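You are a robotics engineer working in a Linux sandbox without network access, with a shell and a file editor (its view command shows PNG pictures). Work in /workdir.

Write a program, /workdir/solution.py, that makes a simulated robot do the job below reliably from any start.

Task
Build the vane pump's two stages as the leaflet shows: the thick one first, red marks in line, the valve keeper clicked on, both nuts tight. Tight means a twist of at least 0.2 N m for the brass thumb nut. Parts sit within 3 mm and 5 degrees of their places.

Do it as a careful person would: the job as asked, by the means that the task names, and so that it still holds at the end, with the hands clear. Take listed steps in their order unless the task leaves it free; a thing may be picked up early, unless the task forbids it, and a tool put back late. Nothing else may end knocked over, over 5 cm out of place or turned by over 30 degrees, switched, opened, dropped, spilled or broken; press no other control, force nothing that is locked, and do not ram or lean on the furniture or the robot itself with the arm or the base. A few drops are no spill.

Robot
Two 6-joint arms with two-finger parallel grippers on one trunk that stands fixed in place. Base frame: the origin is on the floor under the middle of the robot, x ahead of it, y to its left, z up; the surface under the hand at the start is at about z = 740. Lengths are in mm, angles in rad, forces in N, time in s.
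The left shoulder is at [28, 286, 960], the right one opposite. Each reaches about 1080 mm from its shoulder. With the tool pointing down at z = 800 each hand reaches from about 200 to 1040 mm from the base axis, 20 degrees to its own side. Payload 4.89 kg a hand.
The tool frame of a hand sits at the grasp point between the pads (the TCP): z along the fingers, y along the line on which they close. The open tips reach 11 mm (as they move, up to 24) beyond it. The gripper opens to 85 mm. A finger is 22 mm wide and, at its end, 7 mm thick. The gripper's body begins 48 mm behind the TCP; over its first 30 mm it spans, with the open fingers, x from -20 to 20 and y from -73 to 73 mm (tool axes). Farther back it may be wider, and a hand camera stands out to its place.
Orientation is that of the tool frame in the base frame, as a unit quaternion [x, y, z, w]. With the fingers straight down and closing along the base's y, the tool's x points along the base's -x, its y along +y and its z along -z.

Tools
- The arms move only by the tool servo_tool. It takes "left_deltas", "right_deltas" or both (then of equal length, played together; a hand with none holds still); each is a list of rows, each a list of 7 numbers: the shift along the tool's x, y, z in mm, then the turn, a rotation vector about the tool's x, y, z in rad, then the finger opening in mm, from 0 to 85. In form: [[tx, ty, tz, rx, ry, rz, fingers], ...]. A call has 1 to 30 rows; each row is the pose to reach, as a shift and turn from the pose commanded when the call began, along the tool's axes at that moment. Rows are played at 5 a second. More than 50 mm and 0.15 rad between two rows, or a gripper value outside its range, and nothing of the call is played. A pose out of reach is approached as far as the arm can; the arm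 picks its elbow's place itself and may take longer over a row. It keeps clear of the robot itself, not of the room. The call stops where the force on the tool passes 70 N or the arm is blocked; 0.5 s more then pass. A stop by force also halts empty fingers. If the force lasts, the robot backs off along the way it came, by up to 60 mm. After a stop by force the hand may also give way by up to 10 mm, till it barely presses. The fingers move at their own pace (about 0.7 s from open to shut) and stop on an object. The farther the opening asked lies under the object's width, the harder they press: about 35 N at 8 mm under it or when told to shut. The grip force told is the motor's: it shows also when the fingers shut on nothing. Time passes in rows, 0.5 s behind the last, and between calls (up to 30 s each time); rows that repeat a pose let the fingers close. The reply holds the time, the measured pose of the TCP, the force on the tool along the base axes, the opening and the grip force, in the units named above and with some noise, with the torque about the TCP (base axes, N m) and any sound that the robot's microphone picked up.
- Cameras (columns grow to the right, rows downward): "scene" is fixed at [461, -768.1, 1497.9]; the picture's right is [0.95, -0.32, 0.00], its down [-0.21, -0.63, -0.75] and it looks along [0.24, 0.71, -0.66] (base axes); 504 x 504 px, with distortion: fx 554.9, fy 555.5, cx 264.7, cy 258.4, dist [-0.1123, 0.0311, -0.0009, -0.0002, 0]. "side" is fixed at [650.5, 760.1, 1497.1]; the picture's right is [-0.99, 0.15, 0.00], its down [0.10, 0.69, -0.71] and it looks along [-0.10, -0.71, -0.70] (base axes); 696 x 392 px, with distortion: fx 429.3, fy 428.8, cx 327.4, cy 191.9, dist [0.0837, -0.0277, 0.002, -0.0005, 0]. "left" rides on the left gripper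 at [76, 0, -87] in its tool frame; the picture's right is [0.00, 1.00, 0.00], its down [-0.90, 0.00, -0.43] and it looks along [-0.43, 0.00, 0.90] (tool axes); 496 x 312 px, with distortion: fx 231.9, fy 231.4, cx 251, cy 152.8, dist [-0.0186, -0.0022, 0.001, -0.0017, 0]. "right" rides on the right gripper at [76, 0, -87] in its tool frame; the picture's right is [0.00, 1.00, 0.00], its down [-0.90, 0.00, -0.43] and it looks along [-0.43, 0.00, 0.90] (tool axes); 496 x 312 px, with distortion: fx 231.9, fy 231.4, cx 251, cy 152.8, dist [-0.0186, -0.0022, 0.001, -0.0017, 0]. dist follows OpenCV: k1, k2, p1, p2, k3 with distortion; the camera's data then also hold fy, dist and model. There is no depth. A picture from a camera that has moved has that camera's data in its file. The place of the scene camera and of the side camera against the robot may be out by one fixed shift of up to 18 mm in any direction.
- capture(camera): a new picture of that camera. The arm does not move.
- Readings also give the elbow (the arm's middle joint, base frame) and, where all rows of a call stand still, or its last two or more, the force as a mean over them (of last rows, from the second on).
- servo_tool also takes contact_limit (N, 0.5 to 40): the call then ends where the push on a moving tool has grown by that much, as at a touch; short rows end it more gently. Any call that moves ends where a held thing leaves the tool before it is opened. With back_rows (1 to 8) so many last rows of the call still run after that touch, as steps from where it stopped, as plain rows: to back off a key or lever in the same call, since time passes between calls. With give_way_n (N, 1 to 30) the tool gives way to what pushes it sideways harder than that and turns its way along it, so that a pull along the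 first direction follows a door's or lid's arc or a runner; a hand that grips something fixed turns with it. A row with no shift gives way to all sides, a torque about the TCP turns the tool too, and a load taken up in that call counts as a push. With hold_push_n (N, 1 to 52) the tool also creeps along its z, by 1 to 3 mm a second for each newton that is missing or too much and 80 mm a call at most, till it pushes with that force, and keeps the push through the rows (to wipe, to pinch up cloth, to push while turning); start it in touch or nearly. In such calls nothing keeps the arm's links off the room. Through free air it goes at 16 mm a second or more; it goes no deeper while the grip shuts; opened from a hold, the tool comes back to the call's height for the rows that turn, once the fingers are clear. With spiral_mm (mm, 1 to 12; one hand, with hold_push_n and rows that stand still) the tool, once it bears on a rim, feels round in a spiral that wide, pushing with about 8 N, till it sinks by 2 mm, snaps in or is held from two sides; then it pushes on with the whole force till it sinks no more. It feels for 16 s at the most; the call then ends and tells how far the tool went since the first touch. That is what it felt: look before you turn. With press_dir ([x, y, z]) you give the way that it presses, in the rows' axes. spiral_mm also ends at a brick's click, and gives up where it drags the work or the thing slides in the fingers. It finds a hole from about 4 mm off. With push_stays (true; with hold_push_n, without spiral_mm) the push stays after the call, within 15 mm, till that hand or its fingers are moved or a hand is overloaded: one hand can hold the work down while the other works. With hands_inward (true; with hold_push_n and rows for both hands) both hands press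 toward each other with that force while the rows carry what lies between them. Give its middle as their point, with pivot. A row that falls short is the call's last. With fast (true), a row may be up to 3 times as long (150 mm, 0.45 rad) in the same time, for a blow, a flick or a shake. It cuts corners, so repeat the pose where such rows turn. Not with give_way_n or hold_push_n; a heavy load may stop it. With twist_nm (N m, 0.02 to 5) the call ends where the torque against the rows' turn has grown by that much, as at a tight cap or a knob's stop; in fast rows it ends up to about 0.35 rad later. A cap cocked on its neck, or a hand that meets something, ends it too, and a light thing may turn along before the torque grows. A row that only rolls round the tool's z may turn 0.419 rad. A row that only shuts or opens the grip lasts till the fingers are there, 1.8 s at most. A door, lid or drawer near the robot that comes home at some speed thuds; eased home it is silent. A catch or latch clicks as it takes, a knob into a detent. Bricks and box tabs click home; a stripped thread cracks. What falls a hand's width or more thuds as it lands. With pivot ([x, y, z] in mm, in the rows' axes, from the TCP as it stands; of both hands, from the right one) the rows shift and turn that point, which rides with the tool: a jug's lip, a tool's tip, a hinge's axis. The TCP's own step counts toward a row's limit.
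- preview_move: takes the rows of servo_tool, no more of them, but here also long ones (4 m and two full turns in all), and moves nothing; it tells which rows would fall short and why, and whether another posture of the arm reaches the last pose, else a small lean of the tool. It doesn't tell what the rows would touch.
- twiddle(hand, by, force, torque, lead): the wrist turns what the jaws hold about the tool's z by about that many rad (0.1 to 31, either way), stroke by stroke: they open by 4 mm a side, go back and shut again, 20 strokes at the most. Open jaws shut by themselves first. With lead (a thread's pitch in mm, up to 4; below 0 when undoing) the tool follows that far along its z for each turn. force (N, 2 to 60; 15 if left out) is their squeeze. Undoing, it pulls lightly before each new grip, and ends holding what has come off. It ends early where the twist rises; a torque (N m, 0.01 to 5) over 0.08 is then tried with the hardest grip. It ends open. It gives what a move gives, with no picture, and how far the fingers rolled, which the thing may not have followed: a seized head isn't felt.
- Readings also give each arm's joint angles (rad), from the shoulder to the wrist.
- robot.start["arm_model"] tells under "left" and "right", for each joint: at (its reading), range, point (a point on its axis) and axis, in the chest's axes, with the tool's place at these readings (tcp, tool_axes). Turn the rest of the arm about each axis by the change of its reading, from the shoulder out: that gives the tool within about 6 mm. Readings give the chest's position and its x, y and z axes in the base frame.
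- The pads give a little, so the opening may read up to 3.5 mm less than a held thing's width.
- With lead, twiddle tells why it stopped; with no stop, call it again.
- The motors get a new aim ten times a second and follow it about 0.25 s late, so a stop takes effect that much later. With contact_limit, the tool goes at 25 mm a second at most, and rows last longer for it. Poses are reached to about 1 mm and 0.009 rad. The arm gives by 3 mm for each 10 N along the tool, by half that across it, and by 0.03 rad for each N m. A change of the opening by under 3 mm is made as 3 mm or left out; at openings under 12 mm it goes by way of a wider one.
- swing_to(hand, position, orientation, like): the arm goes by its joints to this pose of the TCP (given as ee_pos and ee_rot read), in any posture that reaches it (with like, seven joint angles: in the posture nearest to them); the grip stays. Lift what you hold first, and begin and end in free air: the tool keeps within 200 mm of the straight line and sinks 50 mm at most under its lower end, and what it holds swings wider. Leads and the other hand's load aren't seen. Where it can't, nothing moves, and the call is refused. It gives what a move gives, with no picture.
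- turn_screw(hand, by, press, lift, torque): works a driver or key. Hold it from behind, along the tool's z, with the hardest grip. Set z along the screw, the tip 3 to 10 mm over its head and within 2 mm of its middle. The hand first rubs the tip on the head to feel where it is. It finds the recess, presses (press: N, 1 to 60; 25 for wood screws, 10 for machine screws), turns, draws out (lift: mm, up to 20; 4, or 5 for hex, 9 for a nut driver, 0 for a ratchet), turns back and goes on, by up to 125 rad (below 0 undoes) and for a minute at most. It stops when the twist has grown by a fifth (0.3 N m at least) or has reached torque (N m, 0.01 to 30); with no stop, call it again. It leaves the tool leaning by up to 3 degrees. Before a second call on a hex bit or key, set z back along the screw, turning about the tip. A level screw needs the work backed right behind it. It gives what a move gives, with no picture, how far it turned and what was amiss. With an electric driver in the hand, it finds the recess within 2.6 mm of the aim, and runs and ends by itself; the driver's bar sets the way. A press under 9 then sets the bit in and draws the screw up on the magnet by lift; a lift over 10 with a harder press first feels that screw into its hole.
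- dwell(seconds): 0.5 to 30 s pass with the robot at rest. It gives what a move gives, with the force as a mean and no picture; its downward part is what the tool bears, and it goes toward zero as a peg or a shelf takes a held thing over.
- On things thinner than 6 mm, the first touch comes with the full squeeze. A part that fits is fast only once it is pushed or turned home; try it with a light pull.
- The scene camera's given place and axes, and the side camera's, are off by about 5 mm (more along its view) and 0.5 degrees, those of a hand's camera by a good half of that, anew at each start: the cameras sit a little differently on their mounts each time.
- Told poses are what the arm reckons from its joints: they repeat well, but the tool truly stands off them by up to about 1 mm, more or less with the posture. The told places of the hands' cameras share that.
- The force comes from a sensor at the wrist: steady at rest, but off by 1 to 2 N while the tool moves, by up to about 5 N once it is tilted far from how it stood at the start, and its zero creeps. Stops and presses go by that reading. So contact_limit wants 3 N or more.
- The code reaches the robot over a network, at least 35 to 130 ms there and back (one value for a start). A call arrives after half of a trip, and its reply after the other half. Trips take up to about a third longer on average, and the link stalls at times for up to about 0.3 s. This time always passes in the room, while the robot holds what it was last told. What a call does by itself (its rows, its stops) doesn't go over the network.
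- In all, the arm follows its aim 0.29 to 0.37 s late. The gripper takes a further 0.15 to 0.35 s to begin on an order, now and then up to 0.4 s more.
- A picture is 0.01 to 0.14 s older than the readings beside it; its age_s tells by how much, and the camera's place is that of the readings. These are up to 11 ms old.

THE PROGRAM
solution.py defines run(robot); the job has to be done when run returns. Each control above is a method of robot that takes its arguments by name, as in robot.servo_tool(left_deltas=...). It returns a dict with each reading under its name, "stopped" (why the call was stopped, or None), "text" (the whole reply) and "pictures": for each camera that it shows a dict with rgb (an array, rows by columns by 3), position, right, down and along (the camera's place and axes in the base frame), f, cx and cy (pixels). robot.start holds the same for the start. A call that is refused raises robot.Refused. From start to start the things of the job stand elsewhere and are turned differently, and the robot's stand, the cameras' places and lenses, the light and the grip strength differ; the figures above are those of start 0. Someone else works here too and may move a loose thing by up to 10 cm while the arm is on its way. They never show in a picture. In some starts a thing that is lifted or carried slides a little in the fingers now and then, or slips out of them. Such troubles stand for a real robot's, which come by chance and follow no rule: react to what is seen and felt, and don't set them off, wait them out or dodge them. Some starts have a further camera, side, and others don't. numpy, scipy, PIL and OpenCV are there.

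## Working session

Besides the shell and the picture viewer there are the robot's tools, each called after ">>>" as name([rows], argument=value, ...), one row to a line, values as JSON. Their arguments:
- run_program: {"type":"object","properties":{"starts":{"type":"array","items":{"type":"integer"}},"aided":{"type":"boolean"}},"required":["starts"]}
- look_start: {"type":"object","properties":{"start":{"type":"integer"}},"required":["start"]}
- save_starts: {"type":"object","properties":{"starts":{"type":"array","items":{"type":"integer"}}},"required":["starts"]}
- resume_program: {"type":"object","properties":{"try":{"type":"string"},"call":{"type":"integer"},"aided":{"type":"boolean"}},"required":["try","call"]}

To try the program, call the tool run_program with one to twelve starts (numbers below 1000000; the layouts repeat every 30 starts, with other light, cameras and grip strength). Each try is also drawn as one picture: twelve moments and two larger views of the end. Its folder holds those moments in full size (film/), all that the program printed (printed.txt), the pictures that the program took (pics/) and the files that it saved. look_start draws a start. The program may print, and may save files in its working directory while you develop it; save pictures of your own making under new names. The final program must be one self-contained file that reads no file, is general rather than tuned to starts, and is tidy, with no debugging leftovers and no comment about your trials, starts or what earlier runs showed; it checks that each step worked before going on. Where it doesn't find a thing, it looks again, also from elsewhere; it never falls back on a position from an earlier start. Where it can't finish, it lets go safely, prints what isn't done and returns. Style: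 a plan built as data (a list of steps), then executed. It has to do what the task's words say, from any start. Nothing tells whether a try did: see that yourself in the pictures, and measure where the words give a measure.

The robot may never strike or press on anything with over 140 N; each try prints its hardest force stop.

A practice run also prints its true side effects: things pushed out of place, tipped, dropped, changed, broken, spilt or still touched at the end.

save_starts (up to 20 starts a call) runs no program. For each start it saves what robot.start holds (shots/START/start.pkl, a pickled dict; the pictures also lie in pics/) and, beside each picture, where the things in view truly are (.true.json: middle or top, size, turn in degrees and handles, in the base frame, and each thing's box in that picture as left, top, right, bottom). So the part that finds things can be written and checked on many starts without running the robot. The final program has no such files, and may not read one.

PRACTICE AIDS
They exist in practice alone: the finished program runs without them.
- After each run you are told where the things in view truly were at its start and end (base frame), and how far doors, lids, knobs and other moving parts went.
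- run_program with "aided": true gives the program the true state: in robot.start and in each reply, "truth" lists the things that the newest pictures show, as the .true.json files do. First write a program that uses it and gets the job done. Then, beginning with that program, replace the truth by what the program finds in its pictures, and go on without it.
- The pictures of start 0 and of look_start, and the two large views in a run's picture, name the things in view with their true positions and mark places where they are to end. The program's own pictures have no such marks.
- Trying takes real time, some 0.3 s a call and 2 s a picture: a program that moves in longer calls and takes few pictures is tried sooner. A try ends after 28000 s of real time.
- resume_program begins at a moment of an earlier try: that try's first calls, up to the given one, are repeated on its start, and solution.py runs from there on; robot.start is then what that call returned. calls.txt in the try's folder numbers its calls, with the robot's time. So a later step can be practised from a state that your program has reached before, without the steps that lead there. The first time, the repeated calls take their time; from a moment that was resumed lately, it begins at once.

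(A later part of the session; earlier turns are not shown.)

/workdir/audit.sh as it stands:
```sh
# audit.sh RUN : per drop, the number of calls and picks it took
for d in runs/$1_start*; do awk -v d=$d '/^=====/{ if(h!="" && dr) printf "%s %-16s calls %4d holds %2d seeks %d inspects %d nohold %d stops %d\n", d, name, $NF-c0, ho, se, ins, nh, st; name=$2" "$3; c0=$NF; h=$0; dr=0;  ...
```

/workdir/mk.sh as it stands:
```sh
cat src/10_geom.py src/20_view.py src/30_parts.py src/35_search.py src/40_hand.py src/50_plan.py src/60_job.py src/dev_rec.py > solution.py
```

>>> run_program(starts=[108,109,110,111,112,113,114,115], aided=true)

```text
start 108: the program ran to its end; ended at 2492 s after 1020 calls; force stops 0; side effects: none; picture: runs/052_start108/film.png
truly, at the start (base frame, mm): thick stator middle [781.0, 116.0, 753.0], turned 99.0 degrees; thick rotor middle [604.0, 279.0, 753.0], turned 113.0 degrees; long vane middle [543.0, -201.0, 761.0], turned -124.0 degrees; long vane middle [521.0, -234.0, 761.0], turned -124.0 degrees; thin stator middle [503.0, -12.0, 749.0], turned -86.0 degrees; thin rotor middle [767.0, 232.0, 749.0], turned 83.0 degrees; short vane middle [648.0, -36.0, 759.0], turned -140.0 degrees; short vane middle [437.0, 19.0, 749.0], turned -85.0 degrees; black middle plate middle [535.0, 149.0, 745.0], turned 59.0 degrees; silver end plate middle [490.0, 264.0, 755.0], turned -160.0 degrees; exhaust valve middle [579.0, -38.0, 745.0], turned -44.0 degrees; inlet strainer middle [610.0, -223.0, 755.0], turned 81.0 degrees; blue oil baffle middle [773.0, -226.0, 756.0], turned -60.0 degrees; spacer sleeve middle [447.0, -14.0, 753.0], turned -7.0 degrees; spacer sleeve middle [769.0, -49.0, 753.0], turned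 89.0 degrees; valve keeper middle [725.0, -376.0, 746.0], turned -81.0 degrees
truly, at the end (base frame, mm): thick stator middle [670.0, 19.0, 781.0], turned -90.0 degrees; thick rotor middle [673.0, 20.0, 781.0], turned -90.0 degrees; long vane middle [673.0, 35.0, 781.0], turned -90.0 degrees; long vane middle [673.0, 5.0, 781.0], turned -91.0 degrees; thin stator middle [671.0, 20.0, 813.0], turned -90.0 degrees; thin rotor middle [674.0, 20.0, 813.0], turned -91.0 degrees; short vane middle [674.0, 5.0, 813.0], turned -91.0 degrees; short vane middle [674.0, 35.0, 813.0], turned -91.0 degrees; black middle plate middle [671.0, 20.0, 799.0], turned -90.0 degrees; silver end plate middle [669.0, 20.0, 837.0], turned -90.0 degrees; exhaust valve middle [653.0, 20.0, 839.0], turned 17.0 degrees; inlet strainer middle [670.0, -62.0, 765.0], turned 170.0 degrees; blue oil baffle middle [670.0, 19.0, 862.0], turned -90.0 degrees; spacer sleeve middle [669.0, -16.0, 847.0], turned 23.0 degrees; spacer sleeve middle [670.0, 56.0, 847.0], turned 62.0 degrees; valve keeper middle [653.0, 20.0, 851.0], turned -51.0 degrees
The pump is built.

start 109: the program ran to its end; ended at 2547 s after 1084 calls; force stops 0; side effects: none; picture: runs/052_start109/film.png
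truly, at the start (base frame, mm): thick stator middle [723.0, 254.0, 753.0], turned 99.0 degrees; thick rotor middle [629.0, 425.0, 753.0], turned -128.0 degrees; long vane middle [553.0, -176.0, 761.0], turned -89.0 degrees; long vane middle [554.0, -216.0, 761.0], turned -89.0 degrees; thin stator middle [502.0, 426.0, 749.0], turned 74.0 degrees; thin rotor middle [608.0, 237.0, 749.0], turned 41.0 degrees; short vane middle [386.0, -14.0, 746.0], turned -58.0 degrees; short vane middle [464.0, -86.0, 749.0], turned 75.0 degrees; black middle plate middle [446.0, -21.0, 745.0], turned 14.0 degrees; silver end plate middle [456.0, 298.0, 755.0], turned 110.0 degrees; exhaust valve middle [473.0, -330.0, 745.0], turned 171.0 degrees; inlet strainer middle [583.0, -425.0, 755.0], turned -20.0 degrees; blue oil baffle middle [656.0, -140.0, 756.0], turned -107.0 degrees; spacer sleeve middle [663.0, 206.0, 753.0], turned 60.0 degrees; spacer sleeve middle [714.0, -53.0, 753.0], turned -21.0 degrees; valve keeper middle [687.0, -249.0, 746.0], turned -68.0 degrees
truly, at the end (base frame, mm): thick stator middle [620.0, 70.0, 781.0], turned -90.0 degrees; long vane middle [623.0, 55.0, 781.0], turned 90.0 degrees; long vane middle [624.0, 84.0, 781.0], turned 91.0 degrees; thin stator middle [620.0, 70.0, 813.0], turned -90.0 degrees; thin rotor middle [623.0, 70.0, 813.0], turned -89.0 degrees; short vane middle [623.0, 84.0, 813.0], turned -89.0 degrees; black middle plate middle [620.0, 70.0, 799.0], turned -90.0 degrees; silver end plate middle [619.0, 70.0, 837.0], turned -90.0 degrees; exhaust valve middle [603.0, 70.0, 839.0], turned -69.0 degrees; inlet strainer middle [620.0, -13.0, 765.0], turned 99.0 degrees; blue oil baffle middle [621.0, 69.0, 862.0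], turned -90.0 degrees; spacer sleeve middle [619.0, 106.0, 847.0], turned -98.0 degrees; spacer sleeve middle [619.0, 34.0, 847.0], turned -21.0 degrees; valve keeper middle [603.0, 70.0, 851.0], turned -38.0 degrees; brass thumb nut middle [620.0, 34.0, 872.0], turned 23.0 degrees; brass thumb nut middle [620.0, 106.0, 872.0], turned 136.0 degrees
The pump is built.

start 110: the program ran to its end; ended at 2407 s after 974 calls; force stops 0; side effects: none; picture: runs/052_start110/film.png
truly, at the start (base frame, mm): thick stator middle [715.0, 207.0, 753.0], turned -65.0 degrees; thick rotor middle [604.0, 368.0, 753.0], turned 43.0 degrees; long vane middle [446.0, -116.0, 761.0], turned -80.0 degrees; long vane middle [453.0, -155.0, 761.0], turned -80.0 degrees; thin stator middle [592.0, 218.0, 749.0], turned -84.0 degrees; thin rotor middle [720.0, 365.0, 749.0], turned 48.0 degrees; short vane middle [717.0, -89.0, 749.0], turned -167.0 degrees; short vane middle [535.0, -320.0, 749.0], turned -51.0 degrees; black middle plate middle [486.0, 342.0, 745.0], turned -12.0 degrees; silver end plate middle [475.0, 39.0, 755.0], turned 4.0 degrees; exhaust valve middle [715.0, -229.0, 745.0], turned -159.0 degrees; inlet strainer middle [812.0, -253.0, 755.0], turned -176.0 degrees; blue oil baffle middle [579.0, -240.0, 756.0], turned -84.0 degrees; spacer sleeve middle [426.0, -323.0, 753.0], turned 106.0 degrees; spacer sleeve middle [775.0, 86.0, 753.0], turned 91.0 degrees; valve keeper middle [714.0, -190.0, 746.0], turned 2.0 degrees
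truly, at the end (base frame, mm): thick stator middle [621.0, 20.0, 781.0], turned -90.0 degrees; thick rotor middle [624.0, 20.0, 781.0], turned -90.0 degrees; long vane middle [624.0, 34.0, 781.0], turned -90.0 degrees; long vane middle [624.0, 5.0, 781.0], turned 92.0 degrees; thin stator middle [620.0, 21.0, 813.0], turned -90.0 degrees; thin rotor middle [624.0, 20.0, 813.0], turned -89.0 degrees; short vane middle [624.0, 6.0, 813.0], turned -88.0 degrees; short vane middle [624.0, 35.0, 813.0], turned 90.0 degrees; black middle plate middle [621.0, 20.0, 799.0], turned -90.0 degrees; silver end plate middle [619.0, 20.0, 837.0], turned -90.0 degrees; exhaust valve middle [603.0, 19.0, 839.0], turned -41.0 degrees; inlet strainer middle [619.0, -63.0, 765.0], turned -154.0 degrees; blue oil baffle middle [620.0, 19.0, 862.0], turned 90.0 degrees; spacer sleeve middle [620.0, -16.0, 847.0], turned 165.0 degrees; spacer sleeve middle [620.0, 56.0, 847.0], turned 53.0 degrees; valve keeper middle [603.0, 20.0, 851.0], turned 86.0 degrees
The pump is built.

start 111: the program ran to its end; ended at 2667 s after 1113 calls; force stops 0; side effects: none; picture: runs/052_start111/film.png
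truly, at the start (base frame, mm): thick stator middle [846.0, 179.0, 753.0], turned -93.0 degrees; thick rotor middle [909.0, 301.0, 753.0], turned -66.0 degrees; long vane middle [660.0, -225.0, 761.0], turned -93.0 degrees; long vane middle [658.0, -265.0, 761.0], turned -93.0 degrees; thin stator middle [783.0, 344.0, 749.0], turned 114.0 degrees; thin rotor middle [650.0, 237.0, 749.0], turned -40.0 degrees; short vane middle [760.0, -325.0, 749.0], turned 5.0 degrees; short vane middle [574.0, -378.0, 749.0], turned -17.0 degrees; black middle plate middle [646.0, -58.0, 745.0], turned -177.0 degrees; silver end plate middle [643.0, 333.0, 755.0], turned 30.0 degrees; exhaust valve middle [784.0, -160.0, 745.0], turned 96.0 degrees; inlet strainer middle [873.0, -373.0, 755.0], turned 81.0 degrees; blue oil baffle middle [882.0, -237.0, 756.0], turned -88.0 degrees; spacer sleeve middle [658.0, 68.0, 753.0], turned -59.0 degrees; spacer sleeve middle [754.0, -206.0, 753.0], turned -110.0 degrees; valve keeper middle [744.0, -142.0, 746.0], turned 116.0 degrees
truly, at the end (base frame, mm): thick stator middle [770.0, 20.0, 781.0], turned -91.0 degrees; thick rotor middle [773.0, 20.0, 781.0], turned -90.0 degrees; long vane middle [773.0, 6.0, 781.0], turned 90.0 degrees; long vane middle [773.0, 34.0, 781.0], turned 92.0 degrees; thin stator middle [771.0, 20.0, 813.0], turned -90.0 degrees; short vane middle [774.0, 5.0, 813.0], turned 89.0 degrees; short vane middle [774.0, 35.0, 813.0], turned 90.0 degrees; black middle plate middle [771.0, 20.0, 799.0], turned -90.0 degrees; silver end plate middle [769.0, 20.0, 837.0], turned -90.0 degrees; inlet strainer middle [770.0, -63.0, 765.0], turned 170.0 degrees; blue oil baffle middle [770.0, 20.0, 862.0],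 turned 90.0 degrees; spacer sleeve middle [769.0, 56.0, 847.0], turned 113.0 degrees; brass thumb nut middle [770.0, -16.0, 872.0], turned -123.0 degrees; brass thumb nut middle [770.0, 56.0, 872.0], turned 122.0 degrees; blue vial middle [660.0, -500.0, 777.0], turned -90.0 degrees; red vial middle [660.0, -550.0, 777.0], turned -90.0 degrees
The pump is built.

start 112: the program ran to its end; ended at 2851 s after 1220 calls; force stops 0; side effects: none; picture: runs/052_start112/film.png
truly, at the start (base frame, mm): thick stator middle [397.0, 15.0, 753.0], turned 131.0 degrees; thick rotor middle [647.0, 334.0, 753.0], turned -178.0 degrees; long vane middle [434.0, -170.0, 761.0], turned -92.0 degrees; long vane middle [432.0, -210.0, 761.0], turned -92.0 degrees; thin stator middle [618.0, 236.0, 749.0], turned 69.0 degrees; thin rotor middle [578.0, 348.0, 749.0], turned -49.0 degrees; short vane middle [367.0, -211.0, 749.0], turned 154.0 degrees; short vane middle [483.0, -54.0, 749.0], turned -27.0 degrees; black middle plate middle [432.0, 151.0, 745.0], turned -39.0 degrees; silver end plate middle [461.0, 336.0, 755.0], turned 91.0 degrees; exhaust valve middle [661.0, 15.0, 745.0], turned 94.0 degrees; inlet strainer middle [548.0, -242.0, 755.0], turned 141.0 degrees; blue oil baffle middle [667.0, -266.0, 756.0], turned -105.0 degrees; spacer sleeve middle [498.0, 26.0, 753.0], turned -115.0 degrees; spacer sleeve middle [441.0, -92.0, 753.0], turned 97.0 degrees; valve keeper middle [359.0, -111.0, 746.0], turned 154.0 degrees
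truly, at the end (base frame, mm): thick stator middle [570.0, 20.0, 781.0], turned -90.0 degrees; thick rotor middle [574.0, 20.0, 781.0], turned -90.0 degrees; long vane middle [574.0, 34.0, 781.0], turned 91.0 degrees; long vane middle [573.0, 5.0, 781.0], turned 89.0 degrees; thin stator middle [571.0, 20.0, 813.0], turned -90.0 degrees; thin rotor middle [574.0, 20.0, 813.0], turned -91.0 degrees; short vane middle [574.0, 34.0, 813.0], turned -90.0 degrees; short vane middle [574.0, 5.0, 813.0], turned 90.0 degrees; black middle plate middle [570.0, 21.0, 799.0], turned -90.0 degrees; silver end plate middle [570.0, 19.0, 837.0], turned -90.0 degrees; exhaust valve middle [554.0, 19.0, 839.0], turned -82.0 degrees; inlet strainer middle [570.0, -63.0, 765.0], turned -88.0 degrees; blue oil baffle middle [570.0, 19.0, 862.0], turned 90.0 degrees; spacer sleeve middle [570.0, 56.0, 847.0], turned -113.0 degrees; spacer sleeve middle [569.0, -16.0, 847.0], turned 126.0 degrees; valve keeper middle [554.0, 19.0, 851.0], turned -106.0 degrees
The pump is built.

start 113: the program ran to its end; ended at 2186 s after 907 calls; force stops 0; side effects: none; picture: runs/052_start113/film.png
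truly, at the start (base frame, mm): thick stator middle [474.0, 203.0, 753.0], turned 86.0 degrees; thick rotor middle [759.0, 290.0, 753.0], turned -137.0 degrees; long vane middle [496.0, -59.0, 761.0], turned -86.0 degrees; long vane middle [499.0, -99.0, 761.0], turned -86.0 degrees; thin stator middle [731.0, 134.0, 749.0], turned -76.0 degrees; thin rotor middle [726.0, 394.0, 749.0], turned 3.0 degrees; short vane middle [723.0, -269.0, 749.0], turned 4.0 degrees; short vane middle [841.0, -162.0, 749.0], turned -14.0 degrees; black middle plate middle [455.0, 62.0, 745.0], turned 74.0 degrees; silver end plate middle [486.0, 360.0, 755.0], turned 100.0 degrees; exhaust valve middle [415.0, -35.0, 745.0], turned 174.0 degrees; inlet strainer middle [528.0, 5.0, 755.0], turned -112.0 degrees; blue oil baffle middle [660.0, -171.0, 756.0], turned -119.0 degrees; spacer sleeve middle [774.0, -18.0, 753.0], turned -159.0 degrees; spacer sleeve middle [647.0, -264.0, 753.0], turned 76.0 degrees; valve keeper middle [421.0, -121.0, 746.0], turned -88.0 degrees
truly, at the end (base frame, mm): thick stator middle [620.0, 120.0, 781.0], turned -90.0 degrees; thick rotor middle [624.0, 120.0, 781.0], turned 88.0 degrees; long vane middle [624.0, 135.0, 781.0], turned 88.0 degrees; long vane middle [624.0, 106.0, 781.0], turned 91.0 degrees; thin stator middle [620.0, 121.0, 813.0], turned -90.0 degrees; thin rotor middle [624.0, 120.0, 813.0], turned 90.0 degrees; short vane middle [624.0, 106.0, 813.0], turned 91.0 degrees; short vane middle [624.0, 135.0, 813.0], turned 91.0 degrees; black middle plate middle [620.0, 120.0, 799.0], turned -90.0 degrees; silver end plate middle [620.0, 121.0, 837.0], turned -90.0 degrees; exhaust valve middle [604.0, 120.0, 839.0], turned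 -97.0 degrees; inlet strainer middle [620.0, 38.0, 765.0], turned -20.0 degrees; blue oil baffle middle [620.0, 120.0, 862.0], turned -90.0 degrees; spacer sleeve middle [619.0, 156.0, 847.0], turned -158.0 degrees; spacer sleeve middle [620.0, 84.0, 847.0], turned 114.0 degrees; valve keeper middle [604.0, 121.0, 851.0], turned -23.0 degrees
The pump is built.

start 114: the program ran to its end; ended at 3559 s after 1563 calls; force stops 0; side effects: none; picture: runs/052_start114/film.png
truly, at the start (base frame, mm): thick stator middle [836.0, 272.0, 753.0], turned 78.0 degrees; thick rotor middle [767.0, 443.0, 753.0], turned -20.0 degrees; long vane middle [577.0, -100.0, 761.0], turned -90.0 degrees; long vane middle [577.0, -140.0, 761.0], turned -90.0 degrees; thin stator middle [641.0, 253.0, 749.0], turned -70.0 degrees; thin rotor middle [740.0, 309.0, 749.0], turned 142.0 degrees; short vane middle [495.0, -91.0, 749.0], turned 96.0 degrees; short vane middle [698.0, -161.0, 749.0], turned -130.0 degrees; black middle plate middle [531.0, 192.0, 745.0], turned 55.0 degrees; silver end plate middle [578.0, 395.0, 755.0], turned 16.0 degrees; exhaust valve middle [505.0, 55.0, 745.0], turned -61.0 degrees; inlet strainer middle [636.0, -297.0, 755.0], turned -170.0 degrees; blue oil baffle middle [820.0, -152.0, 756.0], turned -103.0 degrees; spacer sleeve middle [809.0, 6.0, 753.0], turned 64.0 degrees; spacer sleeve middle [715.0, -218.0, 753.0], turned -51.0 degrees; valve keeper middle [818.0, -229.0, 746.0], turned 2.0 degrees
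truly, at the end (base frame, mm): thick stator middle [721.0, 70.0, 781.0], turned -90.0 degrees; thick rotor middle [724.0, 70.0, 781.0], turned -90.0 degrees; long vane middle [724.0, 84.0, 781.0], turned 90.0 degrees; long vane middle [724.0, 55.0, 781.0], turned 91.0 degrees; thin stator middle [721.0, 70.0, 813.0], turned -90.0 degrees; thin rotor middle [724.0, 70.0, 813.0], turned 91.0 degrees; short vane middle [724.0, 85.0, 813.0], turned -90.0 degrees; short vane middle [724.0, 55.0, 813.0], turned -90.0 degrees; black middle plate middle [720.0, 70.0, 799.0], turned -90.0 degrees; silver end plate middle [719.0, 70.0, 837.0], turned -90.0 degrees; exhaust valve middle [703.0, 70.0, 839.0], turned 96.0 degrees; inlet strainer middle [720.0, -12.0, 765.0], turned -48.0 degrees; blue oil baffle middle [720.0, 70.0, 862.0], turned 90.0 degrees; spacer sleeve middle [719.0, 106.0, 847.0], turned 122.0 degrees; spacer sleeve middle [720.0, 35.0, 847.0], turned -21.0 degrees; valve keeper middle [703.0, 70.0, 851.0], turned 108.0 degrees
The pump is built.

start 115: the program ran to its end; ended at 3367 s after 1433 calls; force stops 0; side effects: none; picture: runs/052_start115/film.png
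truly, at the start (base frame, mm): thick stator middle [670.0, 182.0, 753.0], turned -45.0 degrees; thick rotor middle [659.0, 283.0, 753.0], turned 18.0 degrees; long vane middle [426.0, -113.0, 761.0], turned -76.0 degrees; long vane middle [436.0, -152.0, 761.0], turned -76.0 degrees; thin stator middle [546.0, 264.0, 749.0], turned -11.0 degrees; thin rotor middle [551.0, 367.0, 749.0], turned 115.0 degrees; short vane middle [567.0, -379.0, 749.0], turned -155.0 degrees; short vane middle [355.0, -243.0, 749.0], turned 120.0 degrees; black middle plate middle [434.0, 372.0, 745.0], turned -127.0 degrees; silver end plate middle [413.0, 146.0, 755.0], turned -34.0 degrees; exhaust valve middle [446.0, -13.0, 745.0], turned -103.0 degrees; inlet strainer middle [372.0, -35.0, 755.0], turned 151.0 degrees; blue oil baffle middle [608.0, -201.0, 756.0], turned -108.0 degrees; spacer sleeve middle [421.0, -315.0, 753.0], turned -48.0 degrees; spacer sleeve middle [402.0, 33.0, 753.0], turned -171.0 degrees; valve keeper middle [536.0, -101.0, 746.0], turned -172.0 degrees
truly, at the end (base frame, mm): thick stator middle [571.0, 70.0, 781.0], turned -90.0 degrees; thick rotor middle [574.0, 70.0, 781.0], turned -89.0 degrees; long vane middle [573.0, 86.0, 781.0], turned -91.0 degrees; long vane middle [574.0, 56.0, 781.0], turned 91.0 degrees; thin stator middle [570.0, 70.0, 813.0], turned -90.0 degrees; thin rotor middle [573.0, 70.0, 813.0], turned -90.0 degrees; short vane middle [574.0, 55.0, 813.0], turned -90.0 degrees; short vane middle [573.0, 84.0, 813.0], turned 90.0 degrees; black middle plate middle [570.0, 70.0, 799.0], turned 90.0 degrees; silver end plate middle [569.0, 70.0, 837.0], turned -90.0 degrees; exhaust valve middle [553.0, 70.0, 839.0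], turned -9.0 degrees; inlet strainer middle [570.0, -12.0, 765.0], turned 90.0 degrees; blue oil baffle middle [570.0, 69.0, 862.0], turned 90.0 degrees; spacer sleeve middle [570.0, 106.0, 847.0], turned 42.0 degrees; spacer sleeve middle [570.0, 34.0, 847.0], turned -112.0 degrees; valve keeper middle [553.0, 70.0, 851.0], turned -112.0 degrees
The pump is built.
```

```bash
cd /workdir; sh audit.sh 052
```

```text
runs/052_start108 long vane        calls   83 holds  2 seeks 1 inspects 3 nohold 0 stops 0
runs/052_start108 thin rotor       calls   62 holds  2 seeks 0 inspects 4 nohold 0 stops 0
runs/052_start108 short vane       calls  102 holds  3 seeks 1 inspects 4 nohold 0 stops 0
runs/052_start108 end plate        calls  183 holds  5 seeks 2 inspects 7 nohold 0 stops 0
runs/052_start108 oil baffle       calls   82 holds  2 seeks 1 inspects 3 nohold 0 stops 0
runs/052_start108 thumb nut        calls   94 holds  2 seeks 1 inspects 3 nohold 0 stops 0
runs/052_start109 long vane        calls   95 holds  2 seeks 1 inspects 3 nohold 0 stops 0
runs/052_start109 end plate        calls   85 holds  2 seeks 1 inspects 3 nohold 0 stops 0
runs/052_start109 spacer sleeve    calls   93 holds  2 seeks 1 inspects 3 nohold 0 stops 0
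runs/052_start109 thumb nut        calls   94 holds  2 seeks 1 inspects 3 nohold 0 stops 0
runs/052_start109 thumb nut        calls   62 holds  2 seeks 0 inspects 3 nohold 0 stops 0
runs/052_start110 long vane        calls   84 holds  2 seeks 1 inspects 3 nohold 0 stops 0
runs/052_start110 end plate        calls  131 holds  3 seeks 2 inspects 5 nohold 0 stops 0
runs/052_start110 valve keeper     calls  131 holds  3 seeks 1 inspects 6 nohold 0 stops 0
runs/052_start110 spacer sleeve    calls  101 holds  3 seeks 1 inspects 4 nohold 0 stops 0
runs/052_start110 thumb nut        calls  121 holds  3 seeks 1 inspects 6 nohold 0 stops 0
runs/052_start111 middle plate     calls   24 holds  1 seeks 0 inspects 1 nohold 0 stops 0
runs/052_start111 thin rotor       calls  110 holds  3 seeks 1 inspects 5 nohold 0 stops 1
runs/052_start111 end plate        calls   53 holds  2 seeks 0 inspects 3 nohold 0 stops 0
runs/052_start111 valve keeper     calls  164 holds  3 seeks 2 inspects 5 nohold 0 stops 0
runs/052_start111 spacer sleeve    calls   89 holds  2 seeks 1 inspects 3 nohold 0 stops 0
runs/052_start111 oil baffle       calls   50 holds  2 seeks 0 inspects 3 nohold 0 stops 0
runs/052_start111 thumb nut        calls  116 holds  2 seeks 1 inspects 3 nohold 0 stops 0
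runs/052_start111 thumb nut        calls  106 holds  2 seeks 1 inspects 3 nohold 0 stops 0
runs/052_start112 thick rotor      calls  103 holds  3 seeks 1 inspects 4 nohold 0 stops 0
runs/052_start112 middle plate     calls   53 holds  2 seeks 0 inspects 3 nohold 0 stops 0
runs/052_start112 end plate        calls   85 holds  2 seeks 1 inspects 3 nohold 0 stops 0
runs/052_start112 exhaust valve    calls  113 holds  3 seeks 1 inspects 4 nohold 0 stops 0
runs/052_start112 valve keeper     calls  130 holds  3 seeks 1 inspects 5 nohold 0 stops 0
runs/052_start112 oil baffle       calls   84 holds  2 seeks 1 inspects 3 nohold 0 stops 0
runs/052_start112 thumb nut        calls   95 holds  2 seeks 1 inspects 3 nohold 0 stops 0
runs/052_start112 inlet strainer   last       holds  4 seeks 1 inspects 5 nohold 0 stops 0
runs/052_start113 thick rotor      calls   83 holds  2 seeks 1 inspects 3 nohold 0 stops 0
runs/052_start113 thin rotor       calls   95 holds  2 seeks 1 inspects 3 nohold 0 stops 0
runs/052_start113 short vane       calls   96 holds  2 seeks 1 inspects 3 nohold 0 stops 0
runs/052_start113 end plate        calls   86 holds  2 seeks 1 inspects 3 nohold 0 stops 0
runs/052_start113 thumb nut        calls  123 holds  3 seeks 1 inspects 4 nohold 0 stops 0
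runs/052_start114 thick rotor      calls   92 holds  2 seeks 1 inspects 3 nohold 0 stops 0
runs/052_start114 long vane        calls   93 holds  2 seeks 1 inspects 3 nohold 0 stops 0
runs/052_start114 end plate        calls   96 holds  2 seeks 1 inspects 3 nohold 0 stops 0
runs/052_start114 exhaust valve    calls  123 holds  3 seeks 1 inspects 4 nohold 0 stops 0
runs/052_start114 valve keeper     calls  166 holds  4 seeks 1 inspects 7 nohold 0 stops 0
runs/052_start114 oil baffle       calls  203 holds  6 seeks 2 inspects 8 nohold 0 stops 0
runs/052_start114 thumb nut        calls  125 holds  3 seeks 1 inspects 5 nohold 0 stops 0
runs/052_start114 thumb nut        calls  137 holds  3 seeks 1 inspects 4 nohold 0 stops 0
runs/052_start114 inlet strainer   last       holds  8 seeks 1 inspects 9 nohold 0 stops 4
runs/052_start115 long vane        calls  114 holds  3 seeks 1 inspects 4 nohold 0 stops 0
runs/052_start115 middle plate     calls  163 holds  2 seeks 3 inspects 4 nohold 0 stops 0
runs/052_start115 thin stator      calls   88 holds  2 seeks 1 inspects 3 nohold 0 stops 0
runs/052_start115 short vane       calls  280 holds  7 seeks 3 inspects 12 nohold 0 stops 0
runs/052_start115 end plate        calls   53 holds  2 seeks 0 inspects 3 nohold 0 stops 0
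runs/052_start115 spacer sleeve    calls   92 holds  2 seeks 1 inspects 3 nohold 0 stops 0
runs/052_start115 oil baffle       calls   85 holds  2 seeks 1 inspects 3 nohold 0 stops 0
runs/052_start115 thumb nut        calls   92 holds  2 seeks 1 inspects 3 nohold 0 stops 0
runs/052_start115 inlet strainer   last       holds  3 seeks 1 inspects 4 nohold 0 stops 0
```

```bash
cd /workdir; cat fl.sh; sh fl.sh 052 114 "oil baffle" 45 170; sh fl.sh 052 114 "inlet strainer" 50 170
```

```text
# fl.sh RUN START "name" [lines] : the log of the drill steps of a part
awk -v n="$3" '/^=====/{p=index($0,n)>0} p' runs/$1_start$2/log.txt | cut -c1-${5:-150} | head -${4:-30}
===== oil baffle call 902
inspect oil baffle 0.81 0 [820.2, -152.3, 756.3] lead 2.22 TRUE [-0.2, 0.3, -0.3] yaw -180 tilt 0
hold right 4.0 seat width 44 tool [-0.0, 0.0, 21.9] [0.0, 0.0, -1.0]
hover 0.81 [-0.2, 0.5, 0.0]
descent [0.0, 0.0, -1.2] [-0.5, -0.9, -0.5]
grip 43.9 dz -1.2 38.5 [-0.6, -0.9, -0.3]
gauge [-0.7, 0.0, 0.0] [0.0, -0.3, 0.1] 0.72 TRUE [-0.1, -0.2, -0.4] yaw -180 tilt 0
DROP row 2 of 13 tilt 0.0
SLIPPED [782.4, -68.8, 844.3]
inspect oil baffle 0.1 0 [806.7, -142.1, 745.1] lead 0.54 TRUE [-17.7, 35.1, 4.9] yaw 94 tilt 22
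seek False [[[789.4, -107.7, 745.8], 0.53, 0], [[786.9, -107.8, 755.7], 0.41, 0]] ['TRUE', [[[789.0, -107.0, 750.0], 22]]]
inspect oil baffle 0.86 23 [788.9, -108.0, 750.6] lead 2.21 TRUE [0.1, 1.0, -0.6] yaw 180 tilt 22
hold right 53.6 seat width 44 tool [-4.4, -0.0, 25.6] [0.2, 0.0, -0.98]
hover 0.88 [0.1, 0.6, 0.0]
descent [-0.5, 0.6, 0.1] [-1.3, -1.4, 0.8]
grip 35.3 dz 0.1 0.0 [-0.6, -0.8, -1.4]
inspect oil baffle 0.87 23 [792.6, -108.9, 751.0] lead 2.27 TRUE [-0.6, 0.9, 0.0] yaw 179 tilt 23
hold right 43.0 seat width 44 tool [-4.4, 0.0, 25.6] [0.2, 0.0, -0.98]
hover 0.84 [-0.3, -0.1, 0.0]
descent [-0.7, 0.7, -0.3] [-0.8, -0.8, 0.3]
grip 35.3 dz -0.3 0.1 [-0.4, -0.7, -1.2]
inspect oil baffle 0.85 23 [792.3, -108.4, 750.6] lead 2.27 TRUE [-0.3, 0.4, -0.6] yaw 180 tilt 22
hold right 54.0 seat width 44 tool [-4.4, -0.0, 25.6] [0.2, 0.0, -0.98]
hover 0.89 [0.1, 0.3, 0.0]
descent [-0.6, 0.3, -0.1] [-1.1, -1.4, 0.8]
grip 35.3 dz -0.1 0.3 [-0.4, -0.7, -1.0]
inspect oil baffle 0.85 23 [796.2, -110.1, 751.6] lead 2.25 TRUE [-0.2, 0.1, -0.6] yaw 179 tilt 24
hold right 23.8 seat width 44 tool [-4.4, -0.0, 25.6] [0.2, 0.0, -0.98]
hover 0.87 [0.1, 0.5, 0.0]
descent [0.0, 0.0, -1.2] [-0.3, -1.1, -0.6]
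grip 43.6 dz -1.2 37.4 [-0.5, -1.1, 0.3]
gauge [0.6, 0.1, 0.5] [0.0, 0.6, 0.0] 0.78 TRUE [-0.6, 0.3, -0.6] yaw 0 tilt 24
  ! 1030 stopped in row 9 (right hand): the held thing left the tool; the commanded pose is now the measured one ['heard: thud']
SLIPPED [759.9, -22.8, 920.5]
inspect oil baffle 0.2 0 [770.9, -110.1, 742.4] lead 0.93 TRUE [-26.9, -23.9, -0.4] yaw 0 tilt 0
seek False [[[744.0, -134.3, 742.3], 0.8, 0], [[742.6, -131.1, 755.7], 0.22, 0]] ['TRUE', [[[744.0, -134.0, 742.0], 0]]]
inspect oil baffle 0.85 0 [744.2, -134.3, 742.4] lead 2.27 TRUE [-0.2, 0.3, -0.4] yaw 0 tilt 0
hold right 6.5 seat width 44 tool [-0.0, 0.0, 22.9] [0.0, 0.0, -1.0]
hover 0.84 [0.2, 0.4, 0.0]
descent [0.0, 0.0, -1.2] [-0.3, -1.0, -0.4]
grip 43.9 dz -1.2 37.8 [-0.5, -1.2, 1.4]
gauge [-0.4, -0.1, 0.4] [-0.0, -0.4, 0.0] 0.78 TRUE [-0.4, 0.8, -0.6] yaw 0 tilt 0
gauge [0.5, 0.1, -0.3] [0.0, -0.2, 0.1] 0.67 TRUE [0.2, 0.5, -0.4] yaw 0 tilt 0
lower True [-0.3, -0.2, 0.4] [-0.3, -1.5, -0.4] []
placed 2 [-0.2, -0.3, 0.5] 0.67 TRUE [-0.2, 0.1, 0.0] yaw 0 tilt 0
===== inlet strainer call 1367
inspect inlet strainer 0.79 0 [636.8, -297.9, 755.5] lead 0.71 TRUE [-0.8, 0.9, -0.5] yaw -170 tilt 0
hold right 7.1 seat width 22 tool [-4.9, 0.0, 49.3] [0.2, 0.0, -0.98]
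hover 0.69 [0.3, -0.3, 0.0]
descent [0.0, 0.0, 0.0] [-0.7, -1.1, -1.2]
grip 21.2 dz 0.0 38.2 [-0.8, -1.2, -0.1]
gauge [-0.6, -0.0, 0.5] [0.0, -0.3, -0.0] 0.57 TRUE [-1.6, 0.9, -0.0] yaw -142 tilt 0
  ! 1383 None ['heard: thud']
DROP row 15 of 17 tilt -0.0
SLIPPED [718.2, -16.3, 940.5]
placed 2 [0.9, -1.0, 2.9] 0.0 TRUE [-33.3, 19.1, -5.0] yaw -57 tilt 82
placed 3 [1.3, -0.9, 0.8] 0.0 TRUE [-33.3, 19.1, -5.0] yaw -57 tilt 82
inspect inlet strainer 0.0 0 [637.5, -298.7, 755.4] lead 0.0 TRUE [49.5, 305.7, 4.6] yaw 3 tilt 82
seek False [[[686.8, 6.5, 760.0], 0.32, 82]] ['TRUE', [[[687.0, 7.0, 760.0], 82]]]
inspect inlet strainer 0.46 82 [687.1, 6.5, 760.1] lead 0.23 TRUE [-0.1, 0.5, -0.1] yaw 23 tilt 82
hold right 22.6 ['to', [580.2, 9.9, 740.0], 1.0] width 21.9 tool [0.0, 19.4, 34.6] [0.0, -0.9, -0.44]
hover 0.59 [-0.1, 0.3, 0.0]
descent stopped [-0.8, 0.5, 4.7] [-0.9, -0.6, 0.1]
inspect inlet strainer 0.45 82 [687.1, 6.6, 760.1] lead 0.23 TRUE [-0.1, 0.4, -0.1] yaw -157 tilt 82
hold right 34.7 ['to', [580.2, 9.9, 740.0], 1.0] width 21.9 tool [-0.0, -15.4, 40.2] [-0.0, 0.71, -0.7]
hover 0.62 [0.2, 0.9, 0.0]
descent stopped [-0.3, -0.4, 6.0] [-0.8, -0.8, -0.9]
inspect inlet strainer 0.46 82 [687.2, 6.5, 760.1] lead 0.24 TRUE [-0.2, 0.5, -0.1] yaw -157 tilt 82
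hold right 33.8 ['to', [580.2, 9.9, 740.0], 1.0] width 21.9 tool [0.0, -17.7, 37.5] [0.0, 0.82, -0.58]
hover 0.59 [-0.0, 0.4, 0.0]
descent stopped [-1.0, -0.4, 4.9] [-0.6, -0.6, -1.5]
inspect inlet strainer 0.45 82 [687.0, 6.5, 760.1] lead 0.25 TRUE [-0.0, 0.5, -0.1] yaw 23 tilt 82
hold right 36.3 ['to', [595.1, 9.9, 748.1], 0.1] width 21.9 tool [0.0, 19.9, 39.1] [-0.0, -0.99, -0.14]
hover 0.59 [-0.1, -0.0, 0.0]
descent stopped [0.1, 0.3, 13.1] [-1.4, -1.5, 0.1]
inspect inlet strainer 0.46 82 [687.1, 6.6, 760.0] lead 0.24 TRUE [-0.1, 0.4, -0.0] yaw -157 tilt 82
hold right 37.8 ['to', [593.1, 2.5, 748.1], 0.1] width 21.9 tool [0.0, -17.6, 43.1] [-0.0, 0.86, -0.51]
hover 0.59 [-0.2, 0.3, 0.0]
descent [-0.3, 0.2, 2.4] [-2.0, -1.8, 3.2]
grip 18.4 dz 2.4 22.6 [-0.5, -0.9, 0.6]
gauge [-0.4, 0.0, -0.1] [-0.0, -1.3, -0.0] 0.37 TRUE [0.5, 2.1, 0.1] yaw 174 tilt 91
down [0.3, 1.0, -0.0] [-0.4, -0.3, -1.4] stopped in row 7 (right hand): the force on the tool changed by as much as was asked; the commanded pose now lies on the row's li
inspect inlet strainer 0.49 82 [583.8, 8.1, 750.0] lead 0.21 TRUE [-0.8, -0.1, 0.0] yaw -157 tilt 82
hold right -5.3 ['to', [580.2, 9.9, 740.0], 1.0] width 21.9 tool [-0.0, -17.7, 37.5] [0.0, 0.82, -0.58]
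hover 0.62 [0.2, -0.2, 0.0]
descent [0.0, 0.0, 0.0] [-0.2, -0.2, -2.7]
grip 22.0 dz 0.0 32.7 [-0.2, -0.2, -2.7]
gauge [-0.3, -0.1, 0.1] [0.0, 0.6, 0.0] 0.6 TRUE [-0.6, 0.6, -1.1] yaw -158 tilt 82
down [-0.2, 1.0, -0.5] [0.7, 0.4, -0.1] stopped in row 7 (right hand): the force on the tool changed by as much as was asked; the commanded pose now lies on the row's lin
inspect inlet strainer 0.77 0 [580.2, 11.1, 755.4] lead 0.72 TRUE [-0.2, -0.1, -0.4] yaw -108 tilt 0
hold right 7.1 seat width 22 tool [-4.9, 0.0, 49.3] [0.2, 0.0, -0.98]
hover 0.62 [-0.1, -0.2, 0.0]
descent [0.0, 0.0, 0.0] [-0.9, -0.8, -1.6]
grip 20.9 dz 0.0 38.2 [-1.0, -0.8, -1.5]
gauge [-0.8, -0.0, 1.2] [0.0, -0.4, 0.0] 0.57 TRUE [-1.7, -0.0, 0.7] yaw -108 tilt 0
```

```bash
cd /workdir; sh fl.sh 052 115 "middle plate" 25 200; sh fl.sh 052 115 "short vane" 70 170; sh fl.sh 052 108 "end plate" 40 170
```

```text
===== middle plate call 307
inspect middle plate 0.65 0 [434.8, 372.9, 745.6] lead 0.61 TRUE [-0.8, -0.9, -0.6] yaw 0 tilt 0
hold left 3.1 seat width 58 tool [0.0, -0.0, 21.7] [-0.0, 0.0, -1.0]
hover 0.72 [0.1, 0.1, 0.0]
descent [0.0, 0.0, 0.0] [1.5, -0.2, 0.8]
grip 58.1 dz 0.0 27.2 [0.8, -0.3, 3.6]
gauge [0.6, 0.0, 0.3] [0.0, 0.3, 0.1] 0.69 TRUE [-0.5, -0.7, -0.3] yaw 0 tilt 0
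DROP row 13 of 17 tilt -0.0
SLIPPED [570.0, 71.2, 912.3]
placed 2 [0.8, 0.2, -7.0] 0.3 TRUE [-156.5, 75.6, -44.0] yaw 56 tilt 0
placed 5 [0.6, 0.1, 0.5] 0.11 TRUE [-156.5, 75.6, -44.0] yaw 56 tilt 0
inspect middle plate 0.03 90 [439.1, 391.2, 768.9] lead 0.0 TRUE [-6.1, -211.2, -13.9] yaw 129 tilt 168
seek False [[[606.3, 68.3, 779.1], 0.12, 90]] ['TRUE', [[[433.0, 180.0, 755.0], 168]]]
inspect middle plate 0.12 90 [602.3, 58.7, 769.0] lead 0.11 TRUE [-169.3, 121.3, -14.0] yaw 131 tilt 168
seek False [] ['TRUE', [[[433.0, 180.0, 755.0], 168]]]
seek True [[[432.1, 181.6, 756.3], 0.33, 0]] ['TRUE', [[[433.0, 180.0, 755.0], 168]]]
inspect middle plate 0.67 12 [432.4, 181.1, 755.3] lead 0.51 TRUE [0.6, -1.1, -0.3] yaw 180 tilt 168
hold left 5.7 seat width 58 tool [-0.0, 0.0, 21.7] [0.0, 0.0, -1.0]
hover 0.69 [0.3, 0.3, 0.0]
descent [0.0, 0.0, 0.0] [1.5, -0.3, 0.7]
grip 58.1 dz 0.0 26.3 [1.1, -0.3, 1.0]
gauge [-0.1, -0.0, 0.7] [-0.0, -0.3, -0.2] 0.7 TRUE [-0.5, -1.6, 0.2] yaw 180 tilt 168
gauge [-0.0, -0.1, 0.2] [0.0, -0.3, -0.1] 0.64 TRUE [1.1, 0.4, 0.1] yaw 180 tilt 180
lower True [-0.1, 0.6, 64.2] [1.8, -0.2, -1.1] []
spiral [0.1, -0.2, 0.2] [0.9, -0.2, 0.7] : it sank and bears again, or is held from
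===== short vane call 584
inspect short vane 0.65 0 [567.0, -378.5, 749.6] lead 0.63 TRUE [-0.0, -0.5, -0.6] yaw 180 tilt 0
hold right 4.0 seat width 5 tool [2.3, -0.0, 33.9] [0.03, 0.0, -1.0]
hover 0.68 [-0.1, -0.1, 0.0]
descent [0.0, 0.0, 0.0] [0.2, -0.1, 0.6]
grip 4.8 dz 0.0 28.3 [0.1, 0.1, 1.0]
gauge [-0.4, 0.1, -0.2] [-0.0, -0.1, 0.0] 0.27 TRUE [0.3, -0.9, -0.9] yaw 0 tilt 1
gauge [0.0, 0.3, 0.0] [0.0, -0.0, -0.0] 0.47 TRUE [0.7, -0.3, -0.9] yaw 0 tilt 0
slot [0.0, 0.0, 0.0] 0.2 ['TRUE', [0]]
lower False [0.0, 0.0, 0.0] [0.3, 0.2, 0.6] []
placed 2 [0.1, 0.4, 2.6] 0.47 TRUE [1.0, -0.8, 0.5] yaw 0 tilt 0
===== short vane call 610
inspect short vane 0.65 0 [355.4, -242.7, 749.3] lead 0.6 TRUE [-0.4, -0.3, -0.3] yaw -1 tilt 0
hold right 8.5 seat width 5 tool [-2.6, -0.0, 35.4] [0.23, 0.0, -0.97]
hover 0.6 [-0.2, -0.4, 0.0]
descent [0.0, 0.0, 0.0] [-0.3, 0.5, -0.3]
grip 4.8 dz 0.0 28.2 [-0.3, 0.4, -0.1]
gauge [0.1, 0.1, 0.1] [0.0, 0.2, 0.0] 0.25 TRUE [-0.5, 0.6, -0.9] yaw 0 tilt 0
  ! 625 stopped in row 12 (right hand): the held thing left the tool; the commanded pose is now the measured one []
SLIPPED [500.2, -26.2, 884.3]
inspect short vane -0.0 0 [355.2, -242.2, 749.3] lead 0.0 TRUE [127.8, 193.2, -0.3] yaw -18 tilt 0
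seek False [[[482.8, -48.5, 748.7], 0.59, 0]] ['TRUE', [[[574.0, 55.0, 813.0], 0], [[483.0, -49.0, 749.0], 0]]]
inspect short vane 0.66 0 [483.0, -48.5, 749.1] lead 0.67 TRUE [0.0, -0.5, -0.1] yaw 0 tilt 0
hold right 3.1 seat width 5 tool [2.3, 0.0, 33.9] [0.03, 0.0, -1.0]
hover 0.67 [-0.3, -0.2, 0.0]
descent [0.0, 0.0, 0.0] [0.7, -0.1, 0.3]
grip 5.3 dz 0.0 28.7 [0.7, -0.2, 0.2]
  ! 678 stopped in row 5 (right hand): the held thing left the tool; the commanded pose is now the measured one []
SLIPPED [483.2, -51.2, 800.1]
inspect short vane 0.5 90 [484.6, -64.3, 746.4] lead 0.51 TRUE [0.4, -0.7, -0.4] yaw 180 tilt 90
inspect short vane 0.59 90 [484.3, -64.3, 747.4] closer 4 0.65 TRUE [0.7, -0.7, -1.4] yaw -180 tilt 90
inspect short vane 0.56 90 [484.7, -64.3, 747.1] lead 0.71 TRUE [0.3, -0.7, -1.1] yaw 179 tilt 90
hold right -4.8 ['to', [369.5, -229.6, 740.0], 1.0] width 5.0 tool [-21.8, -0.0, 21.4] [0.87, -0.0, -0.5]
hover 0.75 [-0.2, 0.2, 0.0]
descent [0.0, 0.0, -1.2] [2.1, -0.7, 1.5]
grip 5.3 dz -1.2 27.9 [2.1, -0.8, 1.5]
gauge [-0.3, -0.2, 0.0] [-0.0, 0.3, -0.0] 0.27 TRUE [0.3, -0.7, -1.3] yaw -144 tilt 90
down [1.2, 0.5, 0.7] [3.1, -0.4, 4.2] stopped in row 7 (right hand): the force on the tool changed by as much as was asked; the commanded pose now lies on the row's line,
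inspect short vane 0.64 0 [371.3, -230.3, 749.0] lead 0.6 
hold right 2.9 seat width 5 tool [2.3, 0.0, 33.9] [0.03, 0.0, -1.0]
hover 0.67 [0.1, -0.4, 0.0]
descent [0.0, 0.0, 0.0] [0.4, 0.2, 0.6]
grip 4.8 dz 0.0 28.3 [0.4, 0.2, 0.7]
gauge [-0.3, 0.0, 0.0] [0.0, 0.3, 0.0] 0.37 TRUE [-0.1, -0.2, -0.8] yaw -180 tilt 179
  ! 732 stopped in row 23 (right hand): the held thing left the tool; the commanded pose is now the measured one ['heard: thud']
SLIPPED [549.8, 46.8, 923.8]
placed 2 [0.2, -0.2, 1.2] 0.0 TRUE [1.0, -30.0, 0.5] yaw -180 tilt 0
placed 5 [0.3, -0.8, 1.0] 0.0 TRUE [1.0, -30.0, 0.5] yaw -180 tilt 0
inspect short vane -0.0 0 [371.8, -229.3, 749.0] lead 0.0 TRUE [131.2, 233.3, -7.0] yaw 11 tilt 90
seek False [[[501.9, 4.2, 742.7], 0.51, 90]] ['TRUE', [[[574.0, 55.0, 813.0], 0], [[503.0, 4.0, 742.0], 90]]]
inspect short vane 0.61 90 [502.2, 3.9, 743.2] lead 0.71 TRUE [0.8, 0.1, -1.2] yaw -1 tilt 90
hold right 13.0 ['to', [669.5, -109.6, 757.0], -1.0] width 12.0 tool [0.0, 24.2, -7.8] [-0.0, -0.78, 0.63]
hover 0.63 [-0.1, 0.5, 0.0]
descent [0.0, 0.0, -1.2] [1.2, 0.7, 0.8]
grip 12.3 dz -1.2 26.2 [1.5, 0.5, 1.7]
gauge [-0.4, 0.1, -0.4] [-0.0, 0.4, 0.0] 0.43 TRUE [0.5, -0.5, -1.3] yaw -1 tilt 90
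  ! 800 stopped in row 13 (right hand): the held thing left the tool; the commanded pose is now the measured one []
SLIPPED [665.0, -119.1, 818.0]
inspect short vane -0.0 90 [505.1, 3.2, 743.2] lead 0.0 TRUE [68.9, 52.8, 37.8] yaw -45 tilt 0
seek False [[[565.2, -120.3, 742.7], 0.56, 90]] ['TRUE', [[[574.0, 55.0, 813.0], 0], [[566.0, -121.0, 742.0], 90]]]
inspect short vane 0.62 90 [565.5, -120.3, 743.1] lead 0.82 TRUE [0.5, -0.7, -1.1] yaw 0 tilt 90
hold right 3.5 ['to', [669.5, -109.6, 757.0], -1.0] width 12.0 tool [0.0, 25.0, -4.5] [-0.0, -0.87, 0.5]
hover 0.63 [-0.1, -0.1, 0.0]
descent [0.0, 0.0, -1.2] [1.1, 0.4, 1.1]
grip 12.3 dz -1.2 27.3 [1.0, 0.4, 1.2]
gauge [-0.3, -0.0, -0.1] [0.0, 0.3, 0.0] 0.45 TRUE [0.4, -0.3, -0.5] yaw 1 tilt 90
down [0.7, 0.2, 0.1] [-3.0, 0.6, -3.1] stopped in row 7 (right hand): the force on the tool changed by as much as was asked; the commanded pose now lies on the row's line
inspect short vane 0.63 0 [669.7, -108.3, 749.1] lead 0.62 
hold right 2.9 seat width 5 tool [2.3, 0.0, 33.9] [0.03, 0.0, -1.0]
hover 0.56 [0.3, -0.2, 0.0]
===== end plate call 495
inspect end plate 0.75 0 [490.3, 264.0, 746.2] lead 0.53 TRUE [-0.3, 0.0, -0.2] yaw 0 tilt 0
pin 0
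hold left 3.2 seat width 58 tool [0.0, -0.0, 21.7] [-0.0, 0.0, -1.0]
hover -0.01 [-0.9, -0.8, 0.0]
inspect end plate 0.11 158 [498.6, 246.5, 756.7] lead 0.02 TRUE [22.7, -56.7, 6.6] yaw 180 tilt 0
pin 158
seek False [[[520.1, 193.2, 746.3], 0.72, 0], [[716.3, 9.2, 769.0], 0.21, 90]] ['TRUE', [[[520.0, 193.0, 755.0], 0]]]
inspect end plate 0.75 0 [520.5, 193.3, 746.1] lead 0.56 TRUE [-0.5, -0.3, -0.1] yaw 0 tilt 0
pin 0
hold left 3.1 seat width 58 tool [0.0, -0.0, 21.7] [-0.0, 0.0, -1.0]
hover 0.71 [0.1, 0.1, 0.0]
descent [0.0, 0.0, 0.0] [-0.3, 0.6, 0.8]
grip 58.0 dz 0.0 25.2 [-0.2, 0.5, 1.7]
gauge [0.1, 0.1, -0.7] [-0.0, 0.1, 0.3] 0.64 TRUE [-1.6, -0.6, -0.5] yaw 0 tilt 0
  ! 560 None ['heard: thud']
DROP row 10 of 15 tilt -0.0
SLIPPED [654.0, 37.9, 911.1]
placed 2 [1.1, 0.2, -0.6] 0.14 TRUE [0.5, 0.2, -38.0] yaw 0 tilt 0
placed 5 [0.8, -0.1, 0.3] 0.11 TRUE [0.5, 0.2, -38.0] yaw 0 tilt 0
inspect end plate 0.02 0 [503.1, 174.0, 746.0] lead 0.0 TRUE [59.9, -88.0, -7.0] yaw 46 tilt 157
pin 0
seek False [[[563.1, 89.5, 746.1], 0.25, 0], [[715.8, 30.8, 769.0], 0.14, 90]] ['TRUE', [[[563.0, 86.0, 748.0], 157]]]
inspect end plate 0.66 22 [562.4, 88.9, 757.0] lead 0.43 TRUE [2.3, -5.8, -17.4] yaw 180 tilt 157
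pin 158
hold left 29.5 ['to', [500.5, 85.8, 786.0], 0.0] width 58.0 tool [5.2, 0.0, -14.1] [-0.5, -0.0, 0.86]
hover 0.76 [0.1, 0.3, 0.0]
descent [0.0, 0.0, 0.0] [-0.3, 1.3, 2.3]
grip 58.0 dz 0.0 25.1 [-0.1, 1.1, 2.8]
gauge [-0.6, 0.0, -0.4] [0.0, 0.2, -0.0] 0.6 TRUE [-1.6, 0.5, 0.0] yaw 0 tilt 158
down [-0.4, -0.8, -0.6] [0.0, 1.6, 2.1] stopped in row 7 (left hand): the force on the tool changed by as much as was asked; the commanded pose now lies on the row's line
inspect end plate 0.52 90 [500.5, 78.8, 786.6] lead 0.41 TRUE [-0.5, 0.2, -0.6] yaw -35 tilt 90
hold left -4.4 ['to', [500.5, 79.8, 740.0], 1.0] width 58.0 tool [12.8, -0.0, 19.2] [-0.86, 0.0, -0.5]
hover 0.47 [-0.0, 0.7, 0.0]
descent [0.0, 0.0, 0.0] [0.1, 0.6, 0.8]
grip 58.0 dz 0.0 24.1 [-0.4, 0.6, 1.2]
gauge [-0.4, 0.1, -0.1] [0.0, 0.2, -0.1] 0.5 TRUE [-1.1, -0.7, -0.8] yaw 1 tilt 90
down [-0.0, -0.7, -0.1] [-0.1, 1.7, 1.5] stopped in row 7 (left hand): the force on the tool changed by as much as was asked; the commanded pose now lies on the row's lin
inspect end plate 0.72 0 [500.9, 78.8, 746.1] lead 0.53 TRUE [-0.9, 0.2, -0.1] yaw 0 tilt 0
pin 0
```

```bash
cd /workdir; cp -r src old/src_052; sh mk.sh; tail -5 solution.py; python -c "import solution"
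```

```text
    self.reply, self.force = reply, np.array(reply.get(f"{self.side}_mean force", reply[f"{self.side}_ft_force"]))
    return _read(self, reply, aim)


Hand.read = _reading
```

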